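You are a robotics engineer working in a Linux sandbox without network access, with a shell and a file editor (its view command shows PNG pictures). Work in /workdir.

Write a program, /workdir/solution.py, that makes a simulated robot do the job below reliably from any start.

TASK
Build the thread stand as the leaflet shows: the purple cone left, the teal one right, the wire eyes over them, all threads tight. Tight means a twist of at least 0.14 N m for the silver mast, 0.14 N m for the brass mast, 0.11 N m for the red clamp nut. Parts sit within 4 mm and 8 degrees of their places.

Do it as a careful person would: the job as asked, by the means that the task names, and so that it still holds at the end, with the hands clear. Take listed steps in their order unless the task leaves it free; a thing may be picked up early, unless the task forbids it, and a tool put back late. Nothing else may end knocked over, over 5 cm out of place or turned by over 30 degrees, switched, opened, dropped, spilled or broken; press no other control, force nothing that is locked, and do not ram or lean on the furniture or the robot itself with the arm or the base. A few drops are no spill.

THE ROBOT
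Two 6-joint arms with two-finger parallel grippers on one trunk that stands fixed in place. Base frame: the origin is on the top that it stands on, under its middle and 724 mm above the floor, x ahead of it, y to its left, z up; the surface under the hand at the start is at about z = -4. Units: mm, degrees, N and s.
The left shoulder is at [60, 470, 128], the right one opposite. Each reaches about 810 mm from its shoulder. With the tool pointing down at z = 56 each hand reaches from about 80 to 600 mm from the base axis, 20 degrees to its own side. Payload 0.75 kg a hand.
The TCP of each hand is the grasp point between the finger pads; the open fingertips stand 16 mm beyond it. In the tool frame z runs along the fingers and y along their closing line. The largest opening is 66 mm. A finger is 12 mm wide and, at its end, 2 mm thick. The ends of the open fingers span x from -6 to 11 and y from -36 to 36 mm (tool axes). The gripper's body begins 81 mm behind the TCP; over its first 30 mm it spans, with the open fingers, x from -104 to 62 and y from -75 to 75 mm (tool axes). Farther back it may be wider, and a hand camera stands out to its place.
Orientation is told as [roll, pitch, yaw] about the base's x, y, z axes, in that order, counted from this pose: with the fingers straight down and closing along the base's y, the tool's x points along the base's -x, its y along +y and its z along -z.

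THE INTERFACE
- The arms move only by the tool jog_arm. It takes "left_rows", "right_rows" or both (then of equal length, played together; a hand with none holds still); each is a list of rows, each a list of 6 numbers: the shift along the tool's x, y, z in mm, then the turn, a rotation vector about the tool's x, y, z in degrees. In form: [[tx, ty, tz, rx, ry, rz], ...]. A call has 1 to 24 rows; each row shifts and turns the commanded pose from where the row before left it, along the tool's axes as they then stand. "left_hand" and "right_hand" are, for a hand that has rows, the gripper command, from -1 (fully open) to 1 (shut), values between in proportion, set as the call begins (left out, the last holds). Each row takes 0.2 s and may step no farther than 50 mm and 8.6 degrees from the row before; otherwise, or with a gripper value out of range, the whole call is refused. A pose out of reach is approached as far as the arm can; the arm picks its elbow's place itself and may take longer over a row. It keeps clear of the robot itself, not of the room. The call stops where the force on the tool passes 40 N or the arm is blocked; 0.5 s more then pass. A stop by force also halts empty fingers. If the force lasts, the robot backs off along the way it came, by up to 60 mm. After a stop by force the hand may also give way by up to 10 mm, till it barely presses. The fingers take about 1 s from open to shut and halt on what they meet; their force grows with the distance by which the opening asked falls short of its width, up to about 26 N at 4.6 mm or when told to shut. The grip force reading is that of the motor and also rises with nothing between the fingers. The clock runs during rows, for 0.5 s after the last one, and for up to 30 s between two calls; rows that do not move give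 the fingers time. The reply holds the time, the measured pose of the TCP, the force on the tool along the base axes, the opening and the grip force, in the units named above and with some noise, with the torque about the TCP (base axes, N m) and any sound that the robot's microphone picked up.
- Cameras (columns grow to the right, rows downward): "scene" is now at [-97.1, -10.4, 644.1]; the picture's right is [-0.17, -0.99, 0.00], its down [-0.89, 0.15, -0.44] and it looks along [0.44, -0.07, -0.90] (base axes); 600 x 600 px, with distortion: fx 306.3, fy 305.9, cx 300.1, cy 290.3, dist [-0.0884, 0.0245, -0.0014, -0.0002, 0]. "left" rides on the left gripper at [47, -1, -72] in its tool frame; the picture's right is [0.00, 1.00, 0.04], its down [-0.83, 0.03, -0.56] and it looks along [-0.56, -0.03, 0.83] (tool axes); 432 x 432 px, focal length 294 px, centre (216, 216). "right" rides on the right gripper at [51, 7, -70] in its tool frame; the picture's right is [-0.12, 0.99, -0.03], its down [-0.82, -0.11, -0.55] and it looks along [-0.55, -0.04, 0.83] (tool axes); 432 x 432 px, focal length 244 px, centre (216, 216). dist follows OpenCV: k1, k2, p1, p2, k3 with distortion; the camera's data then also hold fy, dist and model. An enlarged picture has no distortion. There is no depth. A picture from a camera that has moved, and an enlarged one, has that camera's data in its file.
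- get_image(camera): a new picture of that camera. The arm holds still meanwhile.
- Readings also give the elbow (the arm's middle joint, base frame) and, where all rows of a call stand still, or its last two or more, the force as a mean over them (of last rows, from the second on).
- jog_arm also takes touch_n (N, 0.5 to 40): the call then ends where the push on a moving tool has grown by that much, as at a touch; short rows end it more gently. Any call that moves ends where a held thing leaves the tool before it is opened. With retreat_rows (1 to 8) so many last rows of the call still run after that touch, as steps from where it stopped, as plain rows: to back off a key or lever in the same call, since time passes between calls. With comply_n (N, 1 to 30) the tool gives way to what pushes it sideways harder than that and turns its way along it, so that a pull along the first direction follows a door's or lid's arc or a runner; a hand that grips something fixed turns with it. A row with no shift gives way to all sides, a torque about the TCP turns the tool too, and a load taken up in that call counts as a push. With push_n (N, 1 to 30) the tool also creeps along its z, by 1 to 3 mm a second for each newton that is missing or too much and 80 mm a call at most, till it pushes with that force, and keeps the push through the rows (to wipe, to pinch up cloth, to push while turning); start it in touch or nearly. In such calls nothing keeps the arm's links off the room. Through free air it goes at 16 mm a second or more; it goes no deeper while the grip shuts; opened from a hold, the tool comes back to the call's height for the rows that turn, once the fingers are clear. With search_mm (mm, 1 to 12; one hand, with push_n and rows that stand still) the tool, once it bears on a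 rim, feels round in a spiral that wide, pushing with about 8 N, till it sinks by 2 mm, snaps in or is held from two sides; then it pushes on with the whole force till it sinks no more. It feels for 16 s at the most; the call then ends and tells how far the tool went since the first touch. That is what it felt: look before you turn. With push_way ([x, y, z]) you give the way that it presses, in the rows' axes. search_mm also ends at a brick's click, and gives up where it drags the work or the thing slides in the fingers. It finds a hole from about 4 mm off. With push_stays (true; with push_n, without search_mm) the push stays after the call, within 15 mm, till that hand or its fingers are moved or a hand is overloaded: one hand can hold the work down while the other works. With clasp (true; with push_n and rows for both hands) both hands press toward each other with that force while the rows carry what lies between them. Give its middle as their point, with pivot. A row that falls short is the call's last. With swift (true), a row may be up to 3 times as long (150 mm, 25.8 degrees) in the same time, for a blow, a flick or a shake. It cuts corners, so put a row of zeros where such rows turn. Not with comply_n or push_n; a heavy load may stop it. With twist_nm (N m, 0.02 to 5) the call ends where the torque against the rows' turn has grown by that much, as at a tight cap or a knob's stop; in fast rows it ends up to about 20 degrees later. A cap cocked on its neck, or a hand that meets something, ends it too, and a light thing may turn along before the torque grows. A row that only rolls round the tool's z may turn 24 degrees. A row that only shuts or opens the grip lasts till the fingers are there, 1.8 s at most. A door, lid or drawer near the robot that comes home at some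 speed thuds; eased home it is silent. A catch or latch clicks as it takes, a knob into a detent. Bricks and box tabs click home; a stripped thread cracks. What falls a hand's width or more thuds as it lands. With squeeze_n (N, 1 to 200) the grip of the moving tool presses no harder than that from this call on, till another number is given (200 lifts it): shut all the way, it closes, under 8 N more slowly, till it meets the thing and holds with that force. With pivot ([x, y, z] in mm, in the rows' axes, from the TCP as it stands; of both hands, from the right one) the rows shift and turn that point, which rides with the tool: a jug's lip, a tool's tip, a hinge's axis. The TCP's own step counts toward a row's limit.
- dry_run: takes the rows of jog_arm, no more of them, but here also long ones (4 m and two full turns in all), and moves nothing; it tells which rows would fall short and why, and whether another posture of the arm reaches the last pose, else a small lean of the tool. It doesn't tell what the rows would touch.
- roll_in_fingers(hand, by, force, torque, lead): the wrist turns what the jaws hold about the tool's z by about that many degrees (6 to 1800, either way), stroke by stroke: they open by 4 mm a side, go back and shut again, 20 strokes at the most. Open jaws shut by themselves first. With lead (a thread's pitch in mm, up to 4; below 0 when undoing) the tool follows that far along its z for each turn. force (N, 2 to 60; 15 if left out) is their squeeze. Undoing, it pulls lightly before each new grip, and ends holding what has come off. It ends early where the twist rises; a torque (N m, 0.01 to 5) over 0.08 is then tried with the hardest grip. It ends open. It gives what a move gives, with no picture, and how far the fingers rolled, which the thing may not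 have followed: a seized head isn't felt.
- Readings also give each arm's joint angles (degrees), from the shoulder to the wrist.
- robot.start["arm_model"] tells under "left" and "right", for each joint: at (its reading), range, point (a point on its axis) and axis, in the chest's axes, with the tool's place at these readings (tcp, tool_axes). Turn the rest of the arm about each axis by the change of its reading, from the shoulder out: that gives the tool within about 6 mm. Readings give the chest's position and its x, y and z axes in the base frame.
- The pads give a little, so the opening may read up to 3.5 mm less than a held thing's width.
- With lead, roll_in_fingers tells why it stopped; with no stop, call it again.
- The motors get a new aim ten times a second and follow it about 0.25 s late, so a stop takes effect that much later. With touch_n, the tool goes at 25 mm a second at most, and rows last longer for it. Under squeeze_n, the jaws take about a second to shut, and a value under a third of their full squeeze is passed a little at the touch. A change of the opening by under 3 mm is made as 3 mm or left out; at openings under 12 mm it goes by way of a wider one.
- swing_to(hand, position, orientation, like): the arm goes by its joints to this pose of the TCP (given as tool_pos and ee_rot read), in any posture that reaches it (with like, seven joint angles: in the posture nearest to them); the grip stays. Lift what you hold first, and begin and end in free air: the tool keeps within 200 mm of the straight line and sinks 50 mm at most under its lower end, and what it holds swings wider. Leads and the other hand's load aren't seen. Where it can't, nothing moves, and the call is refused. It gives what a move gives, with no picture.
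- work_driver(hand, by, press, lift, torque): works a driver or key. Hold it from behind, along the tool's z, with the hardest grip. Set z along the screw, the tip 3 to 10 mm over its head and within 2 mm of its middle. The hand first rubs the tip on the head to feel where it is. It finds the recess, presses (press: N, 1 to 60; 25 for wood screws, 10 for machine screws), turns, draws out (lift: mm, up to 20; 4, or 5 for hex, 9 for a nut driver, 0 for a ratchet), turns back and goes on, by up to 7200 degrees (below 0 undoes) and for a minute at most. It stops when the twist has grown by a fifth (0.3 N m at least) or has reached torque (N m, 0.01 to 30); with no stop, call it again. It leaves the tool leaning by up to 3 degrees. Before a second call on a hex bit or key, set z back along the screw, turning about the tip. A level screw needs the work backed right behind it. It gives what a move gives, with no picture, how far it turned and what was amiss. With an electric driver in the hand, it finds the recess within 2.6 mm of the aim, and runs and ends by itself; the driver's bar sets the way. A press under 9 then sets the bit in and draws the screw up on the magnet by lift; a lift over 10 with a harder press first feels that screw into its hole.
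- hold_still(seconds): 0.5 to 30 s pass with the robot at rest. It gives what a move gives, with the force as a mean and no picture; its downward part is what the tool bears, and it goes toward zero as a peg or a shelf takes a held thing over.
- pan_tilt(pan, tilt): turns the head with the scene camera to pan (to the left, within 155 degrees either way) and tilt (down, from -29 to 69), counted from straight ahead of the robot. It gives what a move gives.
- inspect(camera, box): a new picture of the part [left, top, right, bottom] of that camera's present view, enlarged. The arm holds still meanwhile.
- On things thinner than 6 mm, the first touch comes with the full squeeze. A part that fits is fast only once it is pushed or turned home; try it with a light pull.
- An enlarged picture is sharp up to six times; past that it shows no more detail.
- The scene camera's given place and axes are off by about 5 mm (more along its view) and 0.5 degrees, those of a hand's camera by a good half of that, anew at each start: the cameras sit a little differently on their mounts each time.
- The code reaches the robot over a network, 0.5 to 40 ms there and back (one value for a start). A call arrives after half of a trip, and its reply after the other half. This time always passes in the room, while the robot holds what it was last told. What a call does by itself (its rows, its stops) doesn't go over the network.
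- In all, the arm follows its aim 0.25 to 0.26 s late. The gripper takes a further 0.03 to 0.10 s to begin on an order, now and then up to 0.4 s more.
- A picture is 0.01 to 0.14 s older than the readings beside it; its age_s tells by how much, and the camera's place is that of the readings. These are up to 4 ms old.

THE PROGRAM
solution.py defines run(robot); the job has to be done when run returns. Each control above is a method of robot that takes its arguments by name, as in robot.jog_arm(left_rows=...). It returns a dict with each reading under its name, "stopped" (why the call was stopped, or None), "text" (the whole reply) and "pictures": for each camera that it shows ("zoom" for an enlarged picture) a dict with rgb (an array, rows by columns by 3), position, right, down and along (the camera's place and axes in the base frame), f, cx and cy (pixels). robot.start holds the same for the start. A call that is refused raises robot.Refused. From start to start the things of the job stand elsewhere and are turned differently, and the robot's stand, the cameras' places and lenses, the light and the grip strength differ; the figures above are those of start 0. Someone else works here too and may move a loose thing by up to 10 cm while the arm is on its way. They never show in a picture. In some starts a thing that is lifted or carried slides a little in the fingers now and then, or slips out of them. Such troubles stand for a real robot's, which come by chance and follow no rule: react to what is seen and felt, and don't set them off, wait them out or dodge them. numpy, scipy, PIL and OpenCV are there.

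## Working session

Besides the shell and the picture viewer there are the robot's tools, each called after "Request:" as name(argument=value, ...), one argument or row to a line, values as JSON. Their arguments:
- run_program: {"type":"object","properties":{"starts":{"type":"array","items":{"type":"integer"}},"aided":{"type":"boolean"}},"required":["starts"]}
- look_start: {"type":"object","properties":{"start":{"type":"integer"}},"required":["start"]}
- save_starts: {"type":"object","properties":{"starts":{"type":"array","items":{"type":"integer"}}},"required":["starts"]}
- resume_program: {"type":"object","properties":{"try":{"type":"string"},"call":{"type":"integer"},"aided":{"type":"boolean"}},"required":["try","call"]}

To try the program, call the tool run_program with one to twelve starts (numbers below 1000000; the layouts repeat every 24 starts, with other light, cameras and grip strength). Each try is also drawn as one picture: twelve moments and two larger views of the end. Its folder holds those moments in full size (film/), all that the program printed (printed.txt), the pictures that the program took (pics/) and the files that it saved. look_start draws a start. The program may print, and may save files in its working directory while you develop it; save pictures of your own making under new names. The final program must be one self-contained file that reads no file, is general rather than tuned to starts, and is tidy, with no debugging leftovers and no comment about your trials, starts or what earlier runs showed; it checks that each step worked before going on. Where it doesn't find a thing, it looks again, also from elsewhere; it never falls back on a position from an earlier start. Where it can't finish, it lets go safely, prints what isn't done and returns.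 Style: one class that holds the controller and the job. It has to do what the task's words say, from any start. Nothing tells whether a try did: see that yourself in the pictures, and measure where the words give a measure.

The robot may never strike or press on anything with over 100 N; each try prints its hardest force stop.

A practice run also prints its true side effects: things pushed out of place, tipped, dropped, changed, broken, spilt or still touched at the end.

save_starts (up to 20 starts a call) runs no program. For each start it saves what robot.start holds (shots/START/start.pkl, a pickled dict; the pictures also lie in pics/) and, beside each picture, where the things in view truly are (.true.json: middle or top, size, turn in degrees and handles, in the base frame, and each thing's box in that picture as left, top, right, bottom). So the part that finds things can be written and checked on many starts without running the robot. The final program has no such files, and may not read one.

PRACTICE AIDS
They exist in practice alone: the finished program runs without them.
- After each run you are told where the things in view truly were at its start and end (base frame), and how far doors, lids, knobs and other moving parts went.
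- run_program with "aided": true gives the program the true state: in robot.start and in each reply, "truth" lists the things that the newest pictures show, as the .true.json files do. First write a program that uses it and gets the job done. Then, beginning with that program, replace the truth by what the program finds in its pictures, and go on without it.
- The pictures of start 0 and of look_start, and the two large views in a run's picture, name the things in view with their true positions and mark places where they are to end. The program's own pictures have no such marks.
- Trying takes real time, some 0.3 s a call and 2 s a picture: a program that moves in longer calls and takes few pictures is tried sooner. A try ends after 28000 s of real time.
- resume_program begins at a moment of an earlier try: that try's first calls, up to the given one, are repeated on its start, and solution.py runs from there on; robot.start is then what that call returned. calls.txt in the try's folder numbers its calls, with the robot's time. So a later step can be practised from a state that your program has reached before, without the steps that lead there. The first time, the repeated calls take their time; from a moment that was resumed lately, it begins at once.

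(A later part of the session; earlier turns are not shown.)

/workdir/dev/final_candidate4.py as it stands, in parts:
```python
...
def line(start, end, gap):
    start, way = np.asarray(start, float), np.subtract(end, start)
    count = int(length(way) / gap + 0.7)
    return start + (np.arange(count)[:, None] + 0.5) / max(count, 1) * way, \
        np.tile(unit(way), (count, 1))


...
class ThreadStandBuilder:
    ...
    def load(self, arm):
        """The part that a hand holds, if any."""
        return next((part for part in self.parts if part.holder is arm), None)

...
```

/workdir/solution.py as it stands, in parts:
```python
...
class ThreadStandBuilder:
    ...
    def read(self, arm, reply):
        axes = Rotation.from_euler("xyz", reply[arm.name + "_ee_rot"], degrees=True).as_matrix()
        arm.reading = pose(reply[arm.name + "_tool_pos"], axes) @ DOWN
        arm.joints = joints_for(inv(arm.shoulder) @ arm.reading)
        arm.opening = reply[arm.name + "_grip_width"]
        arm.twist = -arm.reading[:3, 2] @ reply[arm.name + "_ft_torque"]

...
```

```bash
cd /workdir && python - <<'E'
import numpy as np, re, ast, collections
# start: foot(x,y,z,yaw), bar(x,y,z,yaw), purple, teal, silver, brass, nut
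D={140:((289,-25,22,-84),(297,-24,228,-83),(257,29,95),(270,-86,95),(325,-21,80),(325,-21,186),(325,-21,243)),
141:((267,-49,22,-93),(275,-51,223,-92),(242,9,93),(238,-104,93),(302,-51,78),(302,-51,182),(302,-51,238)),
142:((278,-26,28,-83),(287,-26,237,-82),(245,29,102),(259,-89,102),(315,-21,86),(315,-21,194),(315,-21,253)),
143:((251,-22,27,-88),(260,-23,235,-87),(221,37,101),(228,-83,101),(288,-21,85),(288,-21,192),(288,-21,251)),
144:((280,-38,24,-91),(289,-39,226,-90),(255,20,96),(255,-94,96),(316,-39,81),(316,-39,184),(316,-39,241)),
145:((273,-11,28,-83),(283,-9,238,-81),(238,46,102),(254,-74,102),(310,-6,86),(310,-6,194),(310,-6,253)),
146:((274,-62,27,-76),(283,-60,237,-75),(233,-11,101),(262,-127,101),(310,-53,85),(310,-53,194),(310,-53,253)),
147:((254,-14,20,-86),(262,-14,224,-85),(223,41,92),(232,-73,92),(290,-12,77),(290,-12,182),(290,-12,239)),
148:((269,-24,26,-85),(277,-23,233,-85),(238,33,99),(248,-83,99),(305,-20,84),(305,-20,190),(305,-20,248)),
149:((269,-49,27,-85),(278,-49,225,-84),(239,5,97),(247,-107,97),(304,-47,82),(304,-47,184),(304,-47,240)),
150:((274,6,25,-79),(284,8,230,-78),(239,57,97),(261,-56,97),(310,13,82),(310,13,187),(310,13,245)),
151:((250,-40,26,-83),(258,-39,225,-83),(219,13,96),(231,-98,96),(285,-36,81),(285,-36,184),(285,-36,239))}
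for s,(f,b,*o) in D.items():
    a=np.radians(f[3]+90); R=np.array([[np.cos(a),np.sin(a),0],[-np.sin(a),np.cos(a),0],[0,0,1]])
    L=[R@(np.array(p[:3])-f[:3]) for p in (b,*o)]
    k=L[-1][2]/220.
    print(s,'scale %.3f'%k,'bar yaw',b[3]-f[3],' '.join(str(np.round(l/k,0).astype(int).tolist()) for l in L))
src=open('solution.py').read()
names=collections.Counter(re.findall(r'[A-Za-z_]\w*',src))
t=ast.parse(src)
defs=[n.name for n in ast.walk(t) if isinstance(n,(ast.FunctionDef,ast.ClassDef))]+[x.id for n in t.body if isinstance(n,ast.Assign) for tg in n.targets for x in ast.walk(tg) if isinstance(x,ast.Name)]+[(a.asname or a.name) for n in t.body if isinstance(n,(ast.Import,ast.ImportFrom)) for a in n.names]
print('used once:',[d for d in defs if names[d]<2])
print('classes',[n.name for n in ast.walk(t) if isinstance(n,ast.ClassDef)])
E
grep -nE "open\(|truth|imwrite|pickle|print\(" solution.py
```

```text
140 scale 1.005 bar yaw 1 [8, 0, 205] [-26, 57, 73] [-25, -58, 73] [36, 0, 58] [36, 0, 163] [36, 0, 220]
141 scale 0.982 bar yaw 1 [8, -2, 205] [-29, 58, 72] [-27, -57, 72] [36, 0, 57] [36, 0, 163] [36, 0, 220]
142 scale 1.023 bar yaw 1 [9, -1, 204] [-25, 57, 72] [-26, -59, 72] [37, 0, 57] [37, 0, 162] [37, 0, 220]
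143 scale 1.018 bar yaw 1 [9, -1, 204] [-27, 59, 73] [-25, -59, 73] [36, 0, 57] [36, 0, 162] [36, 0, 220]
144 scale 0.986 bar yaw 1 [9, -1, 205] [-26, 58, 73] [-24, -57, 73] [37, 0, 58] [37, 0, 162] [37, 0, 220]
145 scale 1.023 bar yaw 2 [10, 1, 205] [-27, 59, 72] [-26, -59, 72] [37, 0, 57] [37, 0, 162] [37, 0, 220]
146 scale 1.027 bar yaw 1 [9, 0, 204] [-27, 58, 72] [-27, -59, 72] [36, 0, 56] [36, 0, 163] [36, 0, 220]
147 scale 0.995 bar yaw 1 [8, -1, 205] [-27, 57, 72] [-26, -58, 72] [36, -1, 57] [36, -1, 163] [36, -1, 220]
148 scale 1.009 bar yaw 0 [8, 0, 205] [-26, 59, 72] [-26, -56, 72] [36, 1, 57] [36, 1, 163] [36, 1, 220]
149 scale 0.968 bar yaw 1 [9, -1, 205] [-26, 58, 72] [-28, -58, 72] [36, -1, 57] [36, -1, 162] [36, -1, 220]
150 scale 1.000 bar yaw 1 [10, 0, 205] [-25, 57, 72] [-25, -58, 72] [37, 0, 57] [37, 0, 162] [37, 0, 220]
151 scale 0.968 bar yaw 0 [8, 0, 206] [-25, 58, 72] [-27, -57, 72] [36, 0, 57] [36, 0, 163] [36, 0, 220]
used once: ['__init__']
classes ['ThreadStandBuilder']
1783:            print(f"Mishap: {mishap}.")
1829:            print("Not done: the wire eyes are not over the cones.")
1842:                print(f"Not done: the {part.name} is not fast in its place.")
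```

View /workdir/runs/065_start140/film.png

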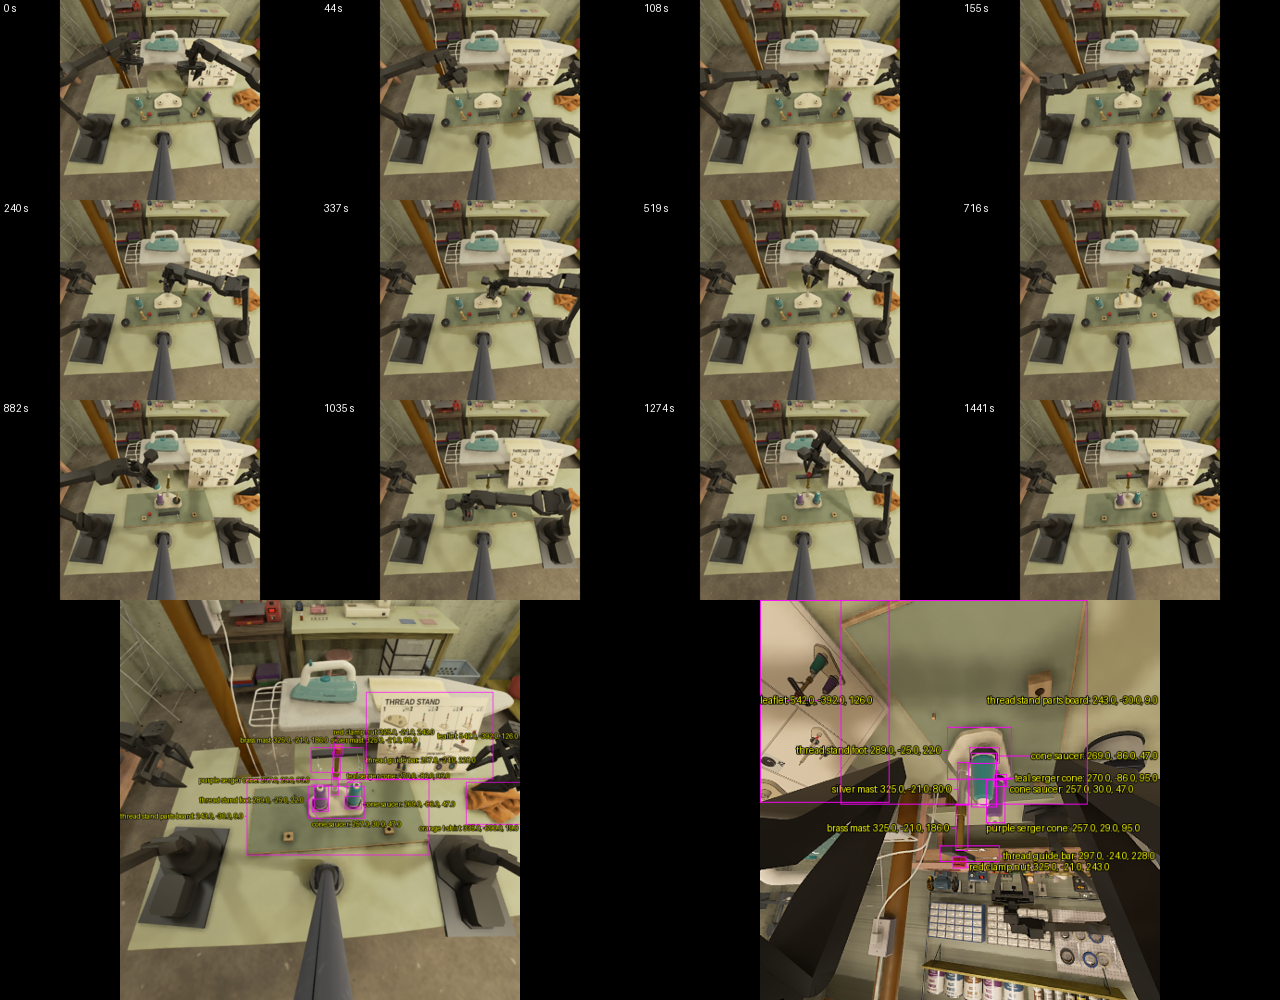

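Request:
run_program(
  starts=[176,153,178,155,156,157],
)

```text
start 176: the program ran to its end; ended at 1322 s after 1127 calls; force stops 0; side effects: none; picture: runs/067_start176/film.png
truly, at the start (base frame, mm): thread guide bar middle [157.0, 7.0, 9.0], turned 96.0 degrees; wooden spindle middle [112.0, 168.0, 63.0], turned -78.0 degrees; cone saucer middle [188.0, 355.0, 5.0], turned 92.0 degrees; purple serger cone middle [171.0, 235.0, 54.0], turned 137.0 degrees; wooden spindle middle [187.0, -170.0, 63.0], turned -117.0 degrees; cone saucer middle [240.0, -312.0, 8.0], turned -168.0 degrees; teal serger cone middle [371.0, -242.0, 54.0], turned 79.0 degrees; silver mast middle [295.0, 164.0, 62.0], turned -49.0 degrees; brass mast middle [365.0, -120.0, 63.0], turned 122.0 degrees; red clamp nut middle [285.0, -208.0, 12.0], turned 70.0 degrees; leaflet middle [563.0, -284.0, 124.0], turned -79.0 degrees; thread stand foot middle [278.0, 27.0, 21.0], turned -78.0 degrees; thread stand parts board middle [234.0, 18.0, 7.0], turned -78.0 degrees; iron heat dial middle [721.0, 130.0, 232.0], turned to 0.0 degrees (shut 0.0, open 270.0); iron middle [718.0, 144.0, 228.0], turned -78.0 degrees; cream pillowcase middle [801.0, -252.0, 155.0], its own corners [[647.0, -98.0, 152.0], [649.0, -105.0, 154.0], [647.0, -104.0, 155.0], [654.0, -98.0, 156.0]], 28% lying open
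truly, at the end (base frame, mm): thread guide bar middle [307.0, 42.0, 224.0], turned -74.0 degrees; wooden spindle middle [259.0, 88.0, 79.0], turned -74.0 degrees; cone saucer middle [259.0, 88.0, 45.0], turned -84.0 degrees; purple serger cone middle [259.0, 88.0, 92.0], turned 132.0 degrees; wooden spindle middle [288.0, -23.0, 79.0], turned -74.0 degrees; cone saucer middle [288.0, -23.0, 45.0], turned -58.0 degrees; teal serger cone middle [288.0, -22.0, 92.0], turned 155.0 degrees; silver mast middle [334.0, 49.0, 77.0], turned -104.0 degrees; brass mast middle [334.0, 49.0, 182.0], turned 92.0 degrees; red clamp nut middle [334.0, 49.0, 239.0], turned 134.0 degrees; orange t-shirt middle [399.0, -628.0, 18.0], its own corners (two of the hem, then the upper outer ends) [[418.0, -632.0, -7.0], [372.0, -582.0, -7.0], [343.0, -552.0, -3.0], [479.0, -685.0, -7.0]], the middle of its top edge [373.0, -516.0, -7.0], 24% lying open; leaflet middle [563.0, -284.0, 124.0], turned -79.0 degrees; thread stand foot middle [299.0, 39.0, 21.0], turned -75.0 degrees
truly, parts that move: iron heat dial turns from 0 (shut) to 270 (open) degrees: 0 at the start, 0 to 0 on the way, 0 at the end
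Mishap: the clamp nut is not seen where it should be.

start 153: the program ran to its end; ended at 1538 s after 1447 calls; force stops 0; side effects: none; picture: runs/067_start153/film.png
truly, at the start (base frame, mm): thread guide bar middle [137.0, -47.0, 10.0], turned 96.0 degrees; wooden spindle middle [144.0, 144.0, 66.0], turned 93.0 degrees; cone saucer middle [353.0, 176.0, 9.0], turned -176.0 degrees; purple serger cone middle [297.0, -318.0, 56.0], turned 41.0 degrees; wooden spindle middle [154.0, -213.0, 66.0], turned 88.0 degrees; cone saucer middle [212.0, -352.0, 11.0], turned 4.0 degrees; teal serger cone middle [287.0, 254.0, 56.0], turned 18.0 degrees; silver mast middle [300.0, 133.0, 64.0], turned -171.0 degrees; brass mast middle [327.0, -197.0, 65.0], turned 74.0 degrees; red clamp nut middle [212.0, -238.0, 14.0], turned 105.0 degrees; thread stand foot middle [273.0, -26.0, 22.0], turned -85.0 degrees; thread stand parts board middle [226.0, -30.0, 8.0], turned -85.0 degrees; leaflet middle [511.0, -390.0, 125.0], turned -86.0 degrees; iron heat dial middle [724.0, 18.0, 230.0], turned to 0.0 degrees (shut 0.0, open 270.0); iron middle [723.0, 33.0, 227.0], turned -85.0 degrees
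truly, at the end (base frame, mm): thread guide bar middle [281.0, -28.0, 229.0], turned -86.0 degrees; cone saucer middle [242.0, 28.0, 46.0], turned 137.0 degrees; purple serger cone middle [243.0, 27.0, 95.0], turned 33.0 degrees; cone saucer middle [250.0, -88.0, 46.0], turned -33.0 degrees; teal serger cone middle [252.0, -88.0, 95.0], turned 17.0 degrees; silver mast middle [309.0, -25.0, 80.0], turned -14.0 degrees; brass mast middle [309.0, -25.0, 186.0], turned -121.0 degrees; red clamp nut middle [309.0, -25.0, 245.0], turned -69.0 degrees; leaflet middle [511.0, -390.0, 125.0], turned -86.0 degrees; orange t-shirt middle [306.0, -692.0, 19.0], its own corners (two of the hem, then the upper outer ends) [[324.0, -698.0, -6.0], [285.0, -643.0, -6.0], [261.0, -609.0, -2.0], [378.0, -758.0, -6.0]], the middle of its top edge [295.0, -578.0, -6.0], 24% lying open; thread stand foot middle [272.0, -28.0, 22.0], turned -86.0 degrees
truly, parts that move: iron heat dial turns from 0 (shut) to 270 (open) degrees: 0 at the start, 0 to 0 on the way, 0 at the end

start 178: the program ran to its end; ended at 1143 s after 1050 calls; force stops 0; side effects: none; picture: runs/067_start178/film.png
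truly, at the start (base frame, mm): thread guide bar middle [140.0, -131.0, 7.0], turned -88.0 degrees; wooden spindle middle [130.0, 85.0, 59.0], turned -163.0 degrees; cone saucer middle [352.0, 219.0, 3.0], turned 75.0 degrees; purple serger cone middle [230.0, 212.0, 51.0], turned -137.0 degrees; wooden spindle middle [165.0, -226.0, 59.0], turned 72.0 degrees; cone saucer middle [228.0, -311.0, 8.0], turned 116.0 degrees; teal serger cone middle [311.0, -446.0, 9.0], turned 2.0 degrees; silver mast middle [306.0, 119.0, 58.0], turned 173.0 degrees; brass mast middle [344.0, -180.0, 59.0], turned -105.0 degrees; red clamp nut middle [216.0, -246.0, 10.0], turned 150.0 degrees; leaflet middle [521.0, -432.0, 123.0], turned -84.0 degrees; orange t-shirt middle [321.0, -711.0, 16.0], its own corners (two of the hem, then the upper outer ends) [[339.0, -717.0, -9.0], [300.0, -663.0, -9.0], [274.0, -629.0, -5.0], [394.0, -777.0, -9.0]], the middle of its top edge [309.0, -597.0, -8.0], 24% lying open; thread stand foot middle [275.0, -46.0, 18.0], turned -84.0 degrees
truly, at the end (base frame, mm): thread guide bar middle [285.0, -46.0, 215.0], turned -87.0 degrees; wooden spindle middle [245.0, 7.0, 74.0], turned -173.0 degrees; cone saucer middle [246.0, 7.0, 41.0], turned -9.0 degrees; purple serger cone middle [245.0, 8.0, 88.0], turned -162.0 degrees; wooden spindle middle [255.0, -105.0, 74.0], turned 100.0 degrees; cone saucer middle [255.0, -105.0, 41.0], turned 67.0 degrees; teal serger cone middle [255.0, -105.0, 88.0], turned 120.0 degrees; silver mast middle [311.0, -45.0, 73.0], turned -142.0 degrees; brass mast middle [311.0, -45.0, 174.0], turned -27.0 degrees; red clamp nut middle [311.0, -45.0, 230.0], turned -104.0 degrees; leaflet middle [521.0,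 -432.0, 123.0], turned -84.0 degrees; orange t-shirt middle [321.0, -711.0, 15.0], its own corners (two of the hem, then the upper outer ends) [[339.0, -717.0, -9.0], [300.0, -663.0, -9.0], [274.0, -629.0, -4.0], [394.0, -777.0, -9.0]], the middle of its top edge [309.0, -594.0, -8.0], 24% lying open; thread stand foot middle [276.0, -48.0, 18.0], turned -85.0 degrees; thread stand parts board middle [231.0, -51.0, 5.0], turned -84.0 degrees
truly, parts that move: iron heat dial turns from 0 (shut) to 270 (open) degrees: 0 at the start, 0 to 0 on the way, 0 at the end

start 155: the program ran to its end; ended at 1338 s after 1275 calls; force stops 0; side effects: none; picture: runs/067_start155/film.png
truly, at the start (base frame, mm): thread guide bar middle [145.0, -42.0, 10.0], turned 93.0 degrees; wooden spindle middle [133.0, 129.0, 64.0], turned -98.0 degrees; cone saucer middle [181.0, 181.0, 11.0], turned -48.0 degrees; purple serger cone middle [344.0, 197.0, 55.0], turned 67.0 degrees; wooden spindle middle [139.0, -211.0, 64.0], turned 125.0 degrees; cone saucer middle [184.0, -405.0, 0.0], turned -9.0 degrees; teal serger cone middle [259.0, -262.0, 55.0], turned 107.0 degrees; silver mast middle [297.0, 135.0, 62.0], turned 104.0 degrees; brass mast middle [286.0, -171.0, 63.0], turned 95.0 degrees; red clamp nut middle [114.0, -162.0, 13.0], turned -74.0 degrees; leaflet middle [478.0, -415.0, 126.0], turned -90.0 degrees; cream pillowcase middle [724.0, -416.0, 156.0], its own corners [[603.0, -234.0, 153.0], [603.0, -241.0, 155.0], [601.0, -240.0, 157.0], [610.0, -236.0, 157.0]], 28% lying open; thread stand foot middle [266.0, -39.0, 21.0], turned -89.0 degrees
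truly, at the end (base frame, mm): thread guide bar middle [275.0, -39.0, 222.0], turned -89.0 degrees; cone saucer middle [239.0, 17.0, 45.0], turned -114.0 degrees; purple serger cone middle [241.0, 16.0, 92.0], turned 26.0 degrees; cone saucer middle [241.0, -96.0, 45.0], turned -61.0 degrees; teal serger cone middle [242.0, -96.0, 92.0], turned 146.0 degrees; silver mast middle [302.0, -39.0, 77.0], turned -149.0 degrees; brass mast middle [302.0, -39.0, 181.0], turned -117.0 degrees; red clamp nut middle [302.0, -39.0, 237.0], turned -142.0 degrees; leaflet middle [478.0, -415.0, 126.0], turned -90.0 degrees; orange t-shirt middle [255.0, -705.0, 19.0], its own corners (two of the hem, then the upper outer ends) [[273.0, -713.0, -6.0], [238.0, -655.0, -6.0], [215.0, -619.0, -2.0], [322.0, -776.0, -6.0]], the middle of its top edge [252.0, -590.0, -6.0], 24% lying open; thread stand foot middle [266.0, -40.0, 21.0], turned -90.0 degrees; thread stand parts board middle [220.0, -40.0, 8.0], turned -89.0 degrees
truly, parts that move: iron heat dial turns from 0 (shut) to 270 (open) degrees: 0 at the start, 0 to 0 on the way, 0 at the end

start 156: the program ran to its end; ended at 1382 s after 1268 calls; force stops 0; side effects: none; picture: runs/067_start156/film.png
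truly, at the start (base frame, mm): thread guide bar middle [131.0, -90.0, 11.0], turned 107.0 degrees; wooden spindle middle [91.0, 132.0, 67.0], turned 71.0 degrees; cone saucer middle [125.0, 257.0, 12.0], turned -48.0 degrees; purple serger cone middle [264.0, 281.0, 58.0], turned -17.0 degrees; wooden spindle middle [154.0, -217.0, 67.0], turned 38.0 degrees; cone saucer middle [208.0, -352.0, 12.0], turned 137.0 degrees; teal serger cone middle [283.0, -226.0, 58.0], turned 94.0 degrees; silver mast middle [279.0, 120.0, 66.0], turned 46.0 degrees; brass mast middle [342.0, -171.0, 66.0], turned -146.0 degrees; red clamp nut middle [209.0, -172.0, 15.0], turned 159.0 degrees; thread stand foot middle [255.0, -19.0, 23.0], turned -80.0 degrees; thread stand parts board middle [209.0, -27.0, 10.0], turned -80.0 degrees; leaflet middle [530.0, -347.0, 126.0], turned -80.0 degrees; iron middle [698.0, 81.0, 225.0], turned -80.0 degrees; orange t-shirt middle [350.0, -678.0, 20.0], its own corners (two of the hem, then the upper outer ends) [[369.0, -683.0, -5.0], [325.0, -631.0, -5.0], [297.0, -600.0, -1.0], [428.0, -738.0, -5.0]], the middle of its top edge [329.0, -566.0, -5.0], 24% lying open
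truly, at the end (base frame, mm): thread guide bar middle [265.0, -19.0, 232.0], turned -80.0 degrees; cone saucer middle [220.0, 34.0, 48.0], turned -17.0 degrees; purple serger cone middle [219.0, 34.0, 97.0], turned -58.0 degrees; cone saucer middle [240.0, -82.0, 48.0], turned 74.0 degrees; teal serger cone middle [240.0, -83.0, 97.0], turned 138.0 degrees; silver mast middle [293.0, -13.0, 81.0], turned 26.0 degrees; brass mast middle [293.0, -13.0, 188.0], turned -154.0 degrees; red clamp nut middle [293.0, -13.0, 247.0], turned 138.0 degrees; leaflet middle [530.0, -347.0, 126.0], turned -80.0 degrees; orange t-shirt middle [350.0, -678.0, 20.0], its own corners (two of the hem, then the upper outer ends) [[369.0, -683.0, -5.0], [325.0, -631.0, -5.0], [297.0, -600.0, -1.0], [428.0, -738.0, -5.0]], the middle of its top edge [329.0, -566.0, -5.0], 24% lying open; thread stand foot middle [257.0, -19.0, 23.0], turned -80.0 degrees
truly, parts that move: iron heat dial turns from 0 (shut) to 270 (open) degrees: 0 at the start, 0 to 0 on the way, 0 at the end

start 157: the program ran to its end; ended at 1336 s after 1253 calls; force stops 0; side effects: none; picture: runs/067_start157/film.png
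truly, at the start (base frame, mm): thread guide bar middle [202.0, 161.0, 18.0], turned 94.0 degrees; wooden spindle middle [100.0, 130.0, 74.0], turned 144.0 degrees; cone saucer middle [52.0, 270.0, 19.0], turned -174.0 degrees; purple serger cone middle [320.0, -300.0, 64.0], turned 116.0 degrees; wooden spindle middle [143.0, -224.0, 74.0], turned -55.0 degrees; cone saucer middle [245.0, -348.0, 19.0], turned -162.0 degrees; teal serger cone middle [295.0, 215.0, 64.0], turned -136.0 degrees; silver mast middle [288.0, 113.0, 72.0], turned -156.0 degrees; brass mast middle [304.0, -156.0, 73.0], turned -147.0 degrees; red clamp nut middle [122.0, -98.0, 21.0], turned 125.0 degrees; thread stand foot middle [256.0, -31.0, 30.0], turned -83.0 degrees; thread stand parts board middle [210.0, -36.0, 16.0], turned -83.0 degrees; iron heat dial middle [705.0, 30.0, 233.0], turned to 0.0 degrees (shut 0.0, open 270.0); iron middle [703.0, 43.0, 230.0], turned -83.0 degrees; leaflet middle [507.0, -365.0, 132.0], turned -82.0 degrees
truly, at the end (base frame, mm): thread guide bar middle [265.0, -32.0, 239.0], turned -83.0 degrees; cone saucer middle [223.0, 25.0, 54.0], turned -176.0 degrees; purple serger cone middle [224.0, 24.0, 104.0], turned 112.0 degrees; cone saucer middle [234.0, -94.0, 54.0], turned -144.0 degrees; teal serger cone middle [236.0, -93.0, 104.0], turned -73.0 degrees; silver mast middle [293.0, -29.0, 88.0], turned -153.0 degrees; brass mast middle [293.0, -29.0, 196.0], turned -133.0 degrees; red clamp nut middle [293.0, -29.0, 255.0], turned -98.0 degrees; leaflet middle [507.0, -365.0, 132.0], turned -82.0 degrees; orange t-shirt middle [312.0, -695.0, 26.0], its own corners (two of the hem, then the upper outer ends) [[330.0, -701.0, 1.0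], [289.0, -647.0, 1.0], [263.0, -613.0, 5.0], [386.0, -759.0, 1.0]], the middle of its top edge [297.0, -581.0, 1.0], 24% lying open; thread stand foot middle [256.0, -32.0, 30.0], turned -84.0 degrees; thread stand parts board middle [210.0, -36.0, 16.0], turned -83.0 degrees
truly, parts that move: iron heat dial turns from 0 (shut) to 270 (open) degrees: 0 at the start, 0 to 0 on the way, 0 at the end
```

```bash
cd /workdir && cat dev/row.py && ls runs/067_start176/pics | sed 's/^[0-9]*_//' | sort | uniq -c; ls runs/067_start176/film; cat runs/067_start176/pics/$(ls runs/067_start176/pics | grep zoom.json | sed -n 100p)
```

```text
import sys
from PIL import Image, ImageDraw
run,S,cols=sys.argv[1],int(sys.argv[2]),int(sys.argv[3]); ns=sys.argv[4:]
W=Image.new('RGB',(cols*S,((len(ns)-1)//cols+1)*S))
for i,n in enumerate(ns):
    im=Image.open('/workdir/runs/%s/pics/%03d_zoom.png'%(run,int(n))).convert('RGB').resize((S,S),Image.LANCZOS)
    ImageDraw.Draw(im).text((4,4),n,fill='red'); W.paste(im,(i%cols*S,i//cols*S))
W.save('/tmp/strip.png')
     19 left.json
     19 left.png
     12 right.json
     12 right.png
      1 scene.json
      1 scene.png
    391 zoom.json
    391 zoom.png
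00_0s.png
01_49s.png
02_115s.png
03_162s.png
04_226s.png
05_313s.png
06_484s.png
07_663s.png
08_816s.png
09_960s.png
10_1184s.png
11_1322s.png
{"position": [-93.5, 6.1, 646.9], "right": [0.0913, -0.9958, 0.0], "down": [-0.8739, -0.0801, -0.4794], "along": [0.4774, 0.0438, -0.8776], "f": 1947.3, "cx": 449.4, "cy": 452.9, "age_s": 0.039}
```

View /workdir/runs/067_start176/film.png

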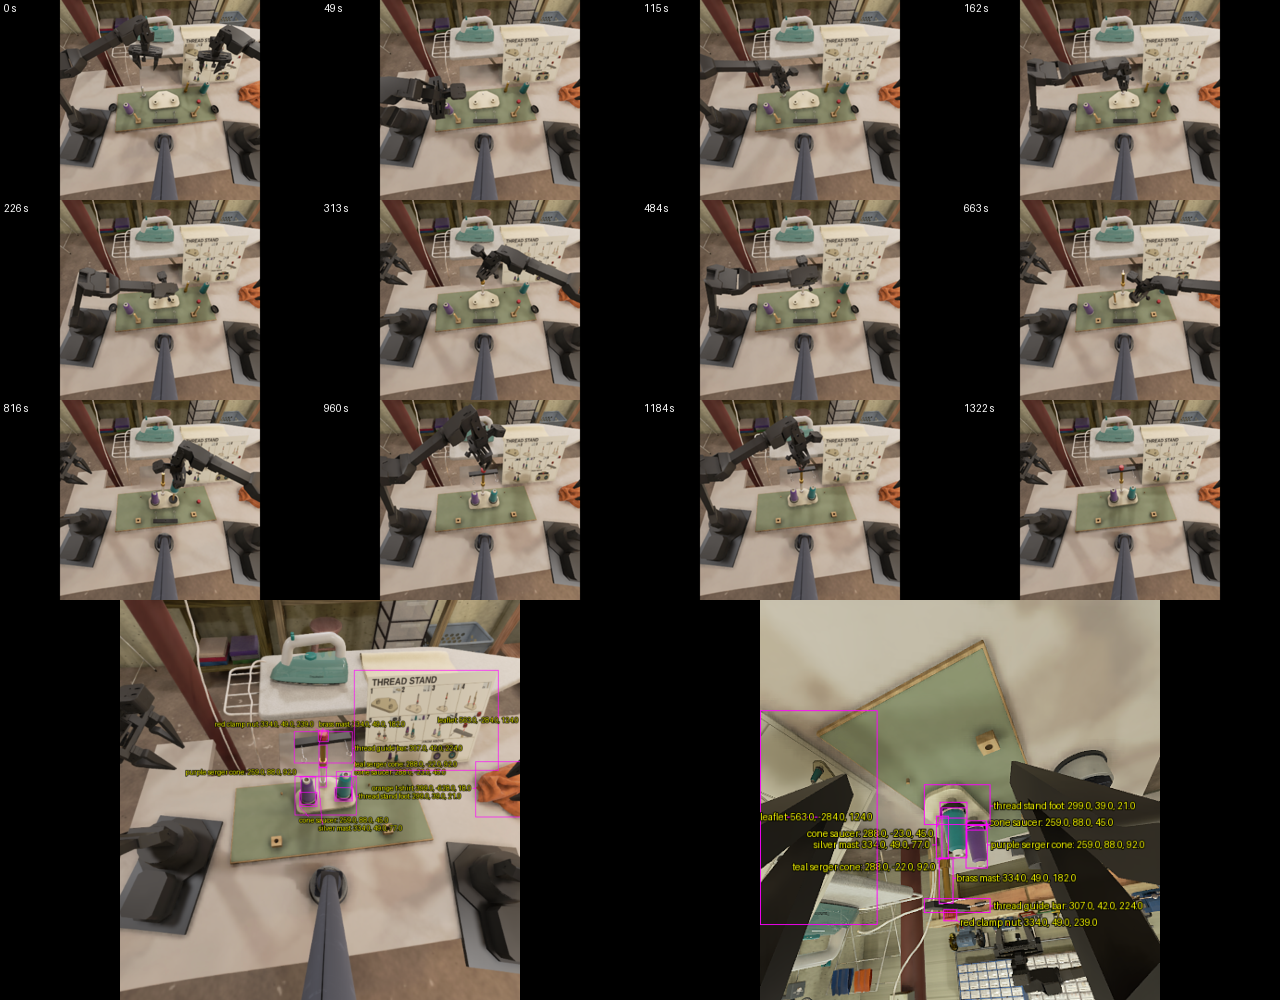

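```bash
cd /workdir && python - <<'E'
import json,glob,cv2,numpy as np
from PIL import Image, ImageDraw
r='runs/067_start176/pics/'
rows=[]
for p in glob.glob(r+'*zoom.json'):
    n=int(p.split('/')[-1].split('_')[0]); j=json.load(open(p))
    if j['position'][2]>600: rows.append((n,j))
rows.sort(key=lambda t:t[0])
# rectify to plane z=18 around the foot
xs=np.linspace(400,180,220); ys=np.linspace(160,-100,260)
X,Y=np.meshgrid(xs,ys,indexing='ij'); P=np.stack([X,Y,0*X+12],-1)
out=[]
for n,j in rows:
    d=P-j['position']; z=d@j['along']; u=j['cx']+j['f']*(d@j['right'])/z; v=j['cy']+j['f']*(d@j['down'])/z
    im=np.array(Image.open(r+'%03d_zoom.png'%n).convert('RGB'))
    ok=((u>=0)&(v>=0)&(u<im.shape[1])&(v<im.shape[0])).mean()
    if ok>0.9: out.append((n,cv2.remap(im,u.astype('f4'),v.astype('f4'),cv2.INTER_AREA)))
print([n for n,_ in out])
sel=out[::6][:6]+out[-24:]
W=Image.new('RGB',(260*6,220*5))
for i,(n,im) in enumerate(sel):
    I=Image.fromarray(im); D=ImageDraw.Draw(I); D.text((3,3),str(n),fill='red'); D.line((0,180,260,180),fill='red')
    W.paste(I,(i%6*260,i//6*220))
W.save('/tmp/strip.png')
E
```

```text
[7, 8, 12, 86, 133, 185, 263, 272, 320, 381, 449, 459, 530, 539, 582, 591, 639, 648, 697, 706, 750, 759, 814, 823, 871, 882, 925, 1016, 1030, 1114, 1160, 1172, 1178]
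```

View /tmp/strip.png

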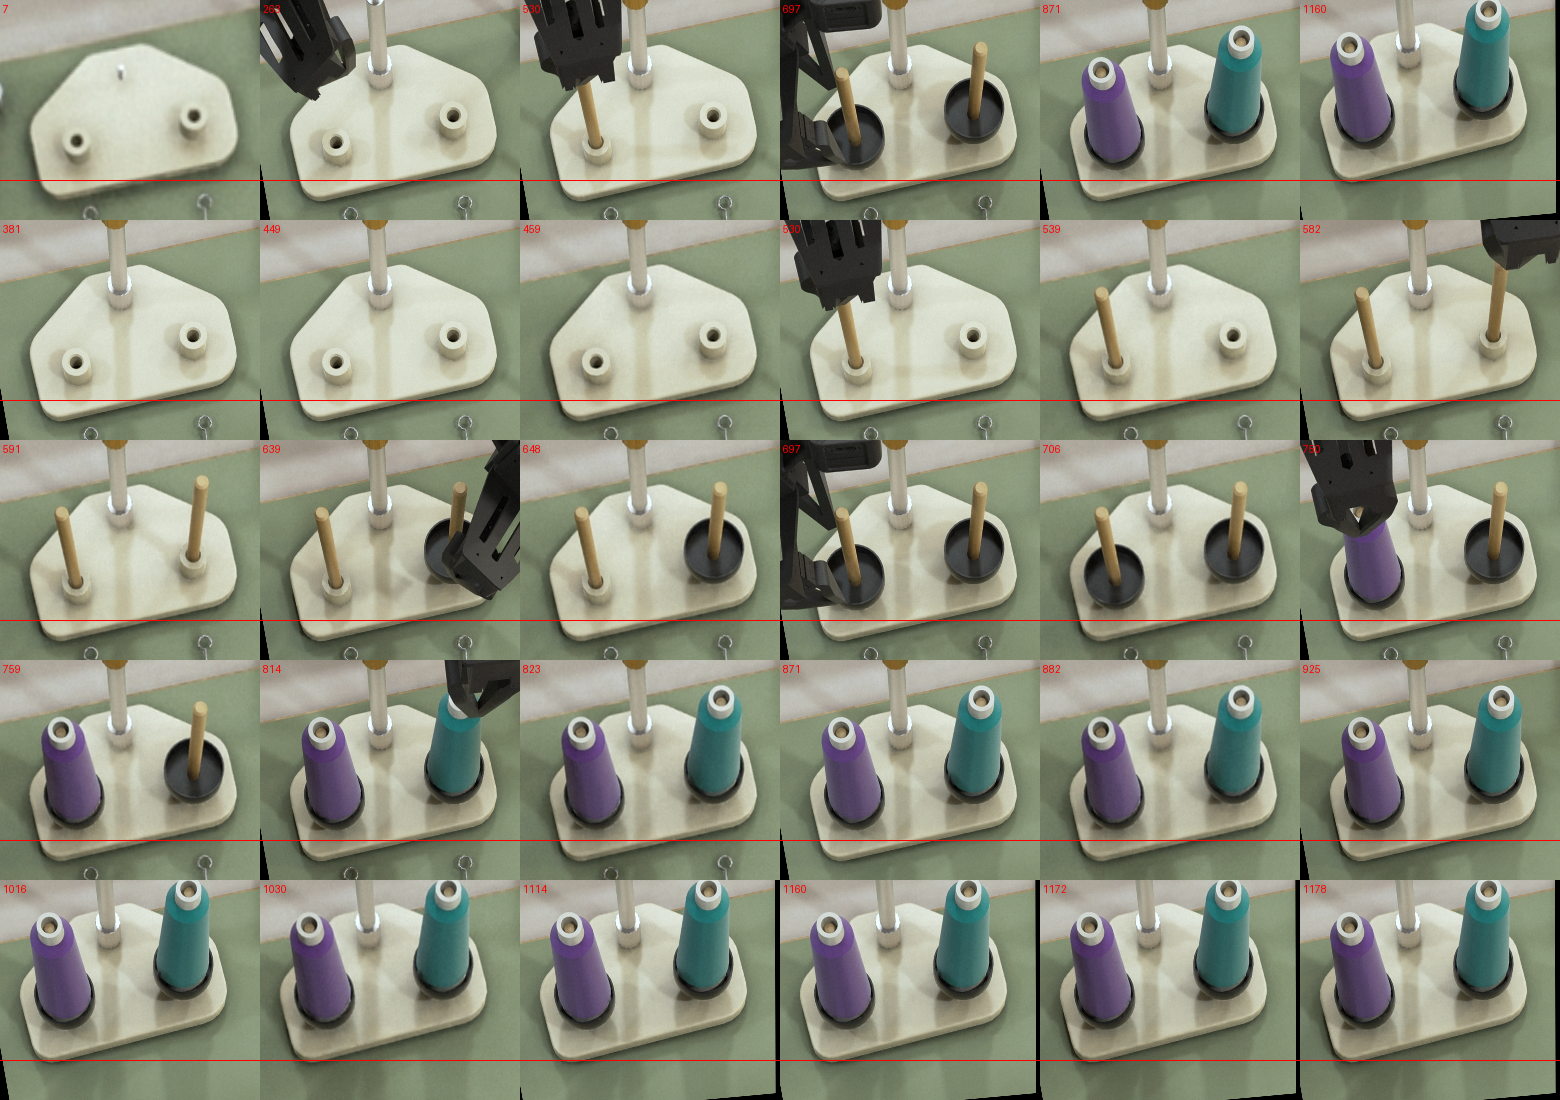

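```bash
cd /workdir && ls runs/067_start176/pics | grep png | sed 's/_.*//' | sort -n | awk '$1>=915 && $1<=1040' | tr '\n' ' '; echo; awk '$1>=865 && $1<=985' runs/067_start176/calls.txt | awk '{printf "%s %s %s | ", $1,$2,$4} NR%6==0{print ""}'; python dev/row.py 067_start176 380 4 928 929 930 1016 1017 1018 1019 1020 1021 2>&1 | tail -1; sed -n 1095,1260p solution.py
```

```text
915 916 917 919 920 921 925 926 927 928 929 930 931 932 933 940 941 942 1016 1017 1018 1019 1020 1021 1024 1025 1026 1029 1030 1031 1032 1033 1034 1037 1038 1039 
865 938.8 inspect | 866 941.2 jog_arm | 867 941.2 inspect | 868 941.3 inspect | 869 941.3 inspect | 870 942.7 jog_arm | 
871 944.0 jog_arm | 872 945.6 jog_arm | 873 945.6 inspect | 874 945.7 inspect | 875 945.7 inspect | 876 946.4 inspect | 
877 946.5 inspect | 878 946.5 inspect | 879 946.8 inspect | 880 946.9 inspect | 881 946.9 inspect | 882 950.6 jog_arm | 
883 953.5 jog_arm | 884 954.9 jog_arm | 885 959.9 jog_arm | 886 961.4 jog_arm | 887 961.5 get_image | 888 961.5 inspect | 
889 961.6 inspect | 890 963.5 jog_arm | 891 964.5 jog_arm | 892 965.6 jog_arm | 893 969.0 jog_arm | 894 971.3 jog_arm | 
895 974.5 jog_arm | 896 977.9 jog_arm | 897 979.3 jog_arm | 898 982.6 jog_arm | 899 985.8 jog_arm | 900 986.7 jog_arm | 
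901 987.7 jog_arm | 902 988.6 jog_arm | 903 989.6 jog_arm | 904 992.1 jog_arm | 905 995.3 jog_arm | 906 998.2 jog_arm | 
907 999.8 jog_arm | 908 1003.1 jog_arm | 909 1006.3 jog_arm | 910 1009.3 jog_arm | 911 1012.5 jog_arm | 912 1015.4 jog_arm | 
913 1016.8 jog_arm | 914 1020.1 jog_arm | 915 1023.3 jog_arm | 916 1024.2 jog_arm | 917 1025.2 jog_arm | 918 1026.1 jog_arm | 
919 1028.7 jog_arm | 920 1031.8 jog_arm | 921 1034.8 jog_arm | 922 1036.1 jog_arm | 923 1039.5 jog_arm | 924 1042.6 jog_arm | 
925 1043.6 jog_arm | 926 1044.5 jog_arm | 927 1047.0 jog_arm | 928 1050.2 jog_arm | 929 1053.2 jog_arm | 930 1054.5 jog_arm | 
931 1057.8 jog_arm | 932 1061.0 jog_arm | 933 1063.6 jog_arm | 934 1067.2 jog_arm | 935 1070.2 jog_arm | 936 1071.7 jog_arm | 
937 1075.1 jog_arm | 938 1078.2 jog_arm | 939 1080.8 jog_arm | 940 1083.9 jog_arm | 941 1087.0 jog_arm | 942 1088.5 jog_arm | 
943 1091.9 jog_arm | 944 1095.0 jog_arm | 945 1097.8 jog_arm | 946 1100.9 jog_arm | 947 1103.9 jog_arm | 948 1105.7 jog_arm | 
949 1109.0 jog_arm | 950 1112.2 jog_arm | 951 1113.1 jog_arm | 952 1114.1 jog_arm | 953 1116.6 jog_arm | 954 1119.8 jog_arm | 
955 1122.7 jog_arm | 956 1124.6 jog_arm | 957 1128.1 jog_arm | 958 1129.3 jog_arm | 959 1130.8 jog_arm | 960 1130.9 inspect | 
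961 1130.9 inspect | 962 1131.0 inspect | 963 1132.4 inspect | 964 1132.5 inspect | 965 1132.5 inspect | 966 1134.7 jog_arm | 
967 1136.5 jog_arm | 968 1136.5 inspect | 969 1136.6 inspect | 970 1136.6 inspect | 971 1141.8 jog_arm | 972 1142.9 jog_arm | 
973 1142.9 inspect | 974 1143.0 inspect | 975 1143.1 inspect | 976 1143.3 inspect | 977 1143.4 inspect | 978 1143.4 inspect | 
979 1148.7 jog_arm | 980 1150.1 jog_arm | 981 1150.1 get_image | 982 1150.2 inspect | 983 1150.2 inspect | 984 1151.6 jog_arm | 
985 1152.6 jog_arm |                 lead = np.clip(lead + 20 * (joints - before), -most, most)
                aims.append(joints - sag(joints) + lead)
            rows = rows_through(links(np.array(aims + aims[-1:]))[-1])
            rows /= np.maximum(length(rows.reshape(-1, 2, 3)) / longest, 1).max(1)[:, None]
            stopped = self.jog(arm, rows, **options)["stopped"]
            most = stiction(arm.joints) + strain * DEG
            lag = 0 if stopped else aims[-1] - arm.joints
            arm.lead = np.clip(sag(arm.joints) + lag, -most, most)
            if (part := self.load(arm)) and arm.opening < 0.4 * GRIPS[part.kind].width:
                part.known, part.holder = False, None
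                raise RuntimeError(f"the {part.name} has left the fingers")
            if stopped:
                return stopped
        return None

    def glide(self, arm, goal, pace=10):
        """Moves the tool straight toward a world pose, as far as it reaches, at mm a row."""
        start = self.place(arm)
        count = length((step_of(inv(start) @ goal) / spread(pace, 4)).reshape(2, 3)).max()
        path = self.joints_at(arm, between(start, goal, int(count) + 1))
        if (able := np.logical_and.accumulate(slack(path) > -7)).any():
            self.follow(arm, path[able])

    def settle(self, arm, goal, within=1.0, tip=(0, 0, 10)):
        """Creeps up to a pose, till a point of the tool is near enough or proves blocked."""
        joints, effort, last, nearest = self.joints_at(arm, goal), 0, 0, np.inf
        for count in range(16):
            error = inv(goal) @ self.place(arm)
            miss = max(length(turned(goal, carry(error, tip) - tip) * (1, 1, 0.6)),
                       length(step_of(error)[3:]) / DEG)
            nearest = min(nearest, miss)
            if miss < within + 0.13 * max(count - 5, 0) or count > 4 and nearest > 4:
                break
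            way = np.sign(joints - arm.joints) * (abs(joints - arm.joints) > NEAR_ENOUGH)
            effort, last = abs(way) * np.where(way == last, effort + 0.2, 0.5).clip(max=2.3), way
            self.follow(arm, joints[None], effort, 0.3 if count < 2 else 5)

    def load(self, arm):
        """The part that a hand holds, if any."""
        return next((part for part in self.parts if part.holder is arm), None)

    def clearance(self, arm, opening, ignore=None, alone=False):
        """A function that tells how near the arm and its load come to anything at given joints."""
        hand, load, other = hand_balls(opening), self.load(arm), self.other(arm)
        if load and load is not ignore:
            cloud = carry(load.own.value, skin(load.solids, 12)) / self.scale.value
            hand = np.vstack([hand, np.c_[cloud, np.ones(len(cloud))]])
        tree = cKDTree(self.obstacles(ignore))
        posture = other.rest if alone else other.joints
        robot = np.vstack([self.body(other, posture, hand_balls(other.opening)),
                           self.fixed(FIXED_BALLS)])

        def gaps(joints):
            balls = self.body(arm, joints, hand)[..., len(ARM_BALLS[1]):, :]
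            centres, radii = balls[..., :3], balls[..., 3]
            to_things = tree.query(centres, distance_upper_bound=80)[0]
            to_ground = centres[..., 2] - self.ground(centres)
            to_robot = (cdist(centres.reshape(-1, 3), robot[:, :3]) - robot[:, 3]).min(1)
            to_back = room_behind(centres, 50 * (radii < 15))
            nearest = np.min([to_things, to_ground, to_robot.reshape(radii.shape), to_back], 0)
            return (nearest - radii - np.clip(radii - 9, -4, 6)).min(-1)
        return gaps

    def obstacles(self, ignore):
        return np.vstack([self.cloud(thing) for thing in self.standing() if thing is not ignore])

    def other(self, arm):
        return self.arms[arm is self.arms[0]]

    def sweep(self, start, end):
        """Joint readings from one posture to another, a row apart."""
        steps = length(rows_through(links(np.linspace(start, end, 6))[-1]).reshape(-1, 2, 3))
        return np.linspace(start, end, 2 + int(5 * (steps / (28, 6.5)).max()))[1:]

    def permitted(self, arm, tools):
        """Asks the robot whether its own body lets an arm go to some world poses, with a margin."""
        joints = self.joints_at(arm, np.array(tools))
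        path = np.vstack([np.linspace(arm.joints, joints[0], 6), joints + (0, 0, DEG, 0, 0, 0)])
        rows = rows_through(links(path)[-1]).round(3).tolist()
        verdict = self.robot.dry_run(**{arm.name + "_rows": rows})["text"]
        return all(int(row) < 5 for row in re.findall(r"\d+", verdict.split("(")[0]))

    def route(self, arm, goal):
        """The postures on the shortest way to a world pose that keeps clear of everything."""
        gaps, random = self.clearance(arm, arm.opening), np.random.default_rng(0)
        tools = np.array([self.place(arm), goal])
        ends = self.joints_at(arm, tools)
        vias = np.linspace(*ends, 5).repeat(40, 0) + random.uniform(0.2, 1, (200, 1)) * DEG \
            * random.normal((0, -20, 10, 0, 0, 0), (12, 20, 20, 4, 15, 4), (200, 6))
        vias = vias[(slack(vias) > 0) & (gaps(vias) > 20)]
        above = np.vstack([self.joints_at(arm, shift(z=rise) @ tools) for rise in (50, 100, 160)])
        nodes = np.vstack([ends, above[slack(above) > 0], vias[::1 + len(vias) // 40]])
        at_ends = gaps(ends)

        @cache
        def leg(one, two):
            path = np.linspace(nodes[one], nodes[two], 2 * len(self.sweep(*nodes[[one, two]])) + 3)
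            return gaps(path), cdist(self.bones(arm, path)[-1][:, :3, 3], tools[:, :3, 3])

        for wanted in (18, 11, 5):
            def free(one, two):
                room, from_ends = leg(min(one, two), max(one, two))
                needed = (at_ends - 2 + from_ends * wanted / 120).min(1).clip(max=wanted)
                return (room > needed).all()

            if way := shortest_way(cdist(*[nodes * (3, 3, 2, 1, 1, 0.3)] * 2) + 0.2, free):
                return nodes[way[1:]]
        raise RuntimeError(f"the {arm.name} arm has no free way")

    def travel(self, arm, goal):
        for posture in self.route(arm, goal):
            if stopped := self.follow(arm, self.sweep(arm.joints, posture)):
                raise RuntimeError(f"the {arm.name} arm was stopped: {stopped}")

    def parked(self, arm):
        return abs(arm.rest - arm.joints).max() < 5 * DEG

    def park(self, arm):
        """Takes an empty hand to where it waits and its camera watches the board."""
        if not self.parked(arm):
            self.travel(arm, self.bones(arm, arm.rest)[-1])
        if arm.opening < OPEN - 4:
            self.fingers(arm, OPEN)

    def standing(self):
        """All things whose places are known and that no hand holds."""
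        return [thing for thing in self.things if thing.known and not self.held(thing)]

    def held(self, thing):
        return any(thing.holder is arm for arm in self.arms)

    def vantages(self, arm):
        """Takes an arm through several postures over the board, and pauses in each."""
        x, y, _ = carry(inv(self.root(arm)), (0, 0, 0))
        for bearing, reach, height, tilt, bank, twist in (
                (-10, 300, 230, 10, 20, 0), (10, 360, 200, 0, -15, 80), (0, 470, 190, 0, 0, 150),
                (-8, 440, 185, 5, 0, -85), (8, 430, 270, 25, 0, 0)):
            goal = self.root(arm) @ spin("z", np.arctan2(y, x) + arm.side * bearing * DEG) \
                @ shift(reach, 0, height - 120) @ spin("y", -tilt * DEG) @ spin("x", bank * DEG) \
                @ spin("z", -arm.side * twist * DEG) @ DOWN
            joints = self.joints_at(arm, goal)
            if slack(joints) > 0 and self.clearance(arm, OPEN)(joints) > 30:
                self.travel(arm, goal)
                yield
        self.park(arm)

    # ------------------------------------------------------------ choosing grips

    def standoff(self, part):
        """The tool's shift from a grip to where the fingers are clear of the part."""
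        spot = GRIPS[part.kind]
        return shift(z=-(2 * part.middle[2] - spot.height - spot.depth / 2 + 30))

    def costs(self, arm, part, tools, rise, gaps):
        """How awkward it is to enter grips along the fingers and leave upward, or the reverse."""
        back = self.standoff(part)
        joints = self.joints_at(arm, np.array([tools, tools @ scaled(back, 0.4), tools @ back,
                                               shift(z=rise / 2) @ tools, shift(z=rise) @ tools]))
        room, slant, costs = slack(joints).min(0), 180 - lean(tools), np.full(len(tools), np.inf)
        if (able := (room > 0) & (slant < 65)).any():
            joints = joints[:, able]
            near = gaps(joints).min(0)
            costs[able] = np.where(near > -1, 30 * np.exp(-near / 3), np.inf) + slant[able] / 20 \
                + 20 / (room[able] + 1) + (joints ** 2).max(0) @ (0, 0, 0, 1, 0, 1 / 3)
        return costs
```

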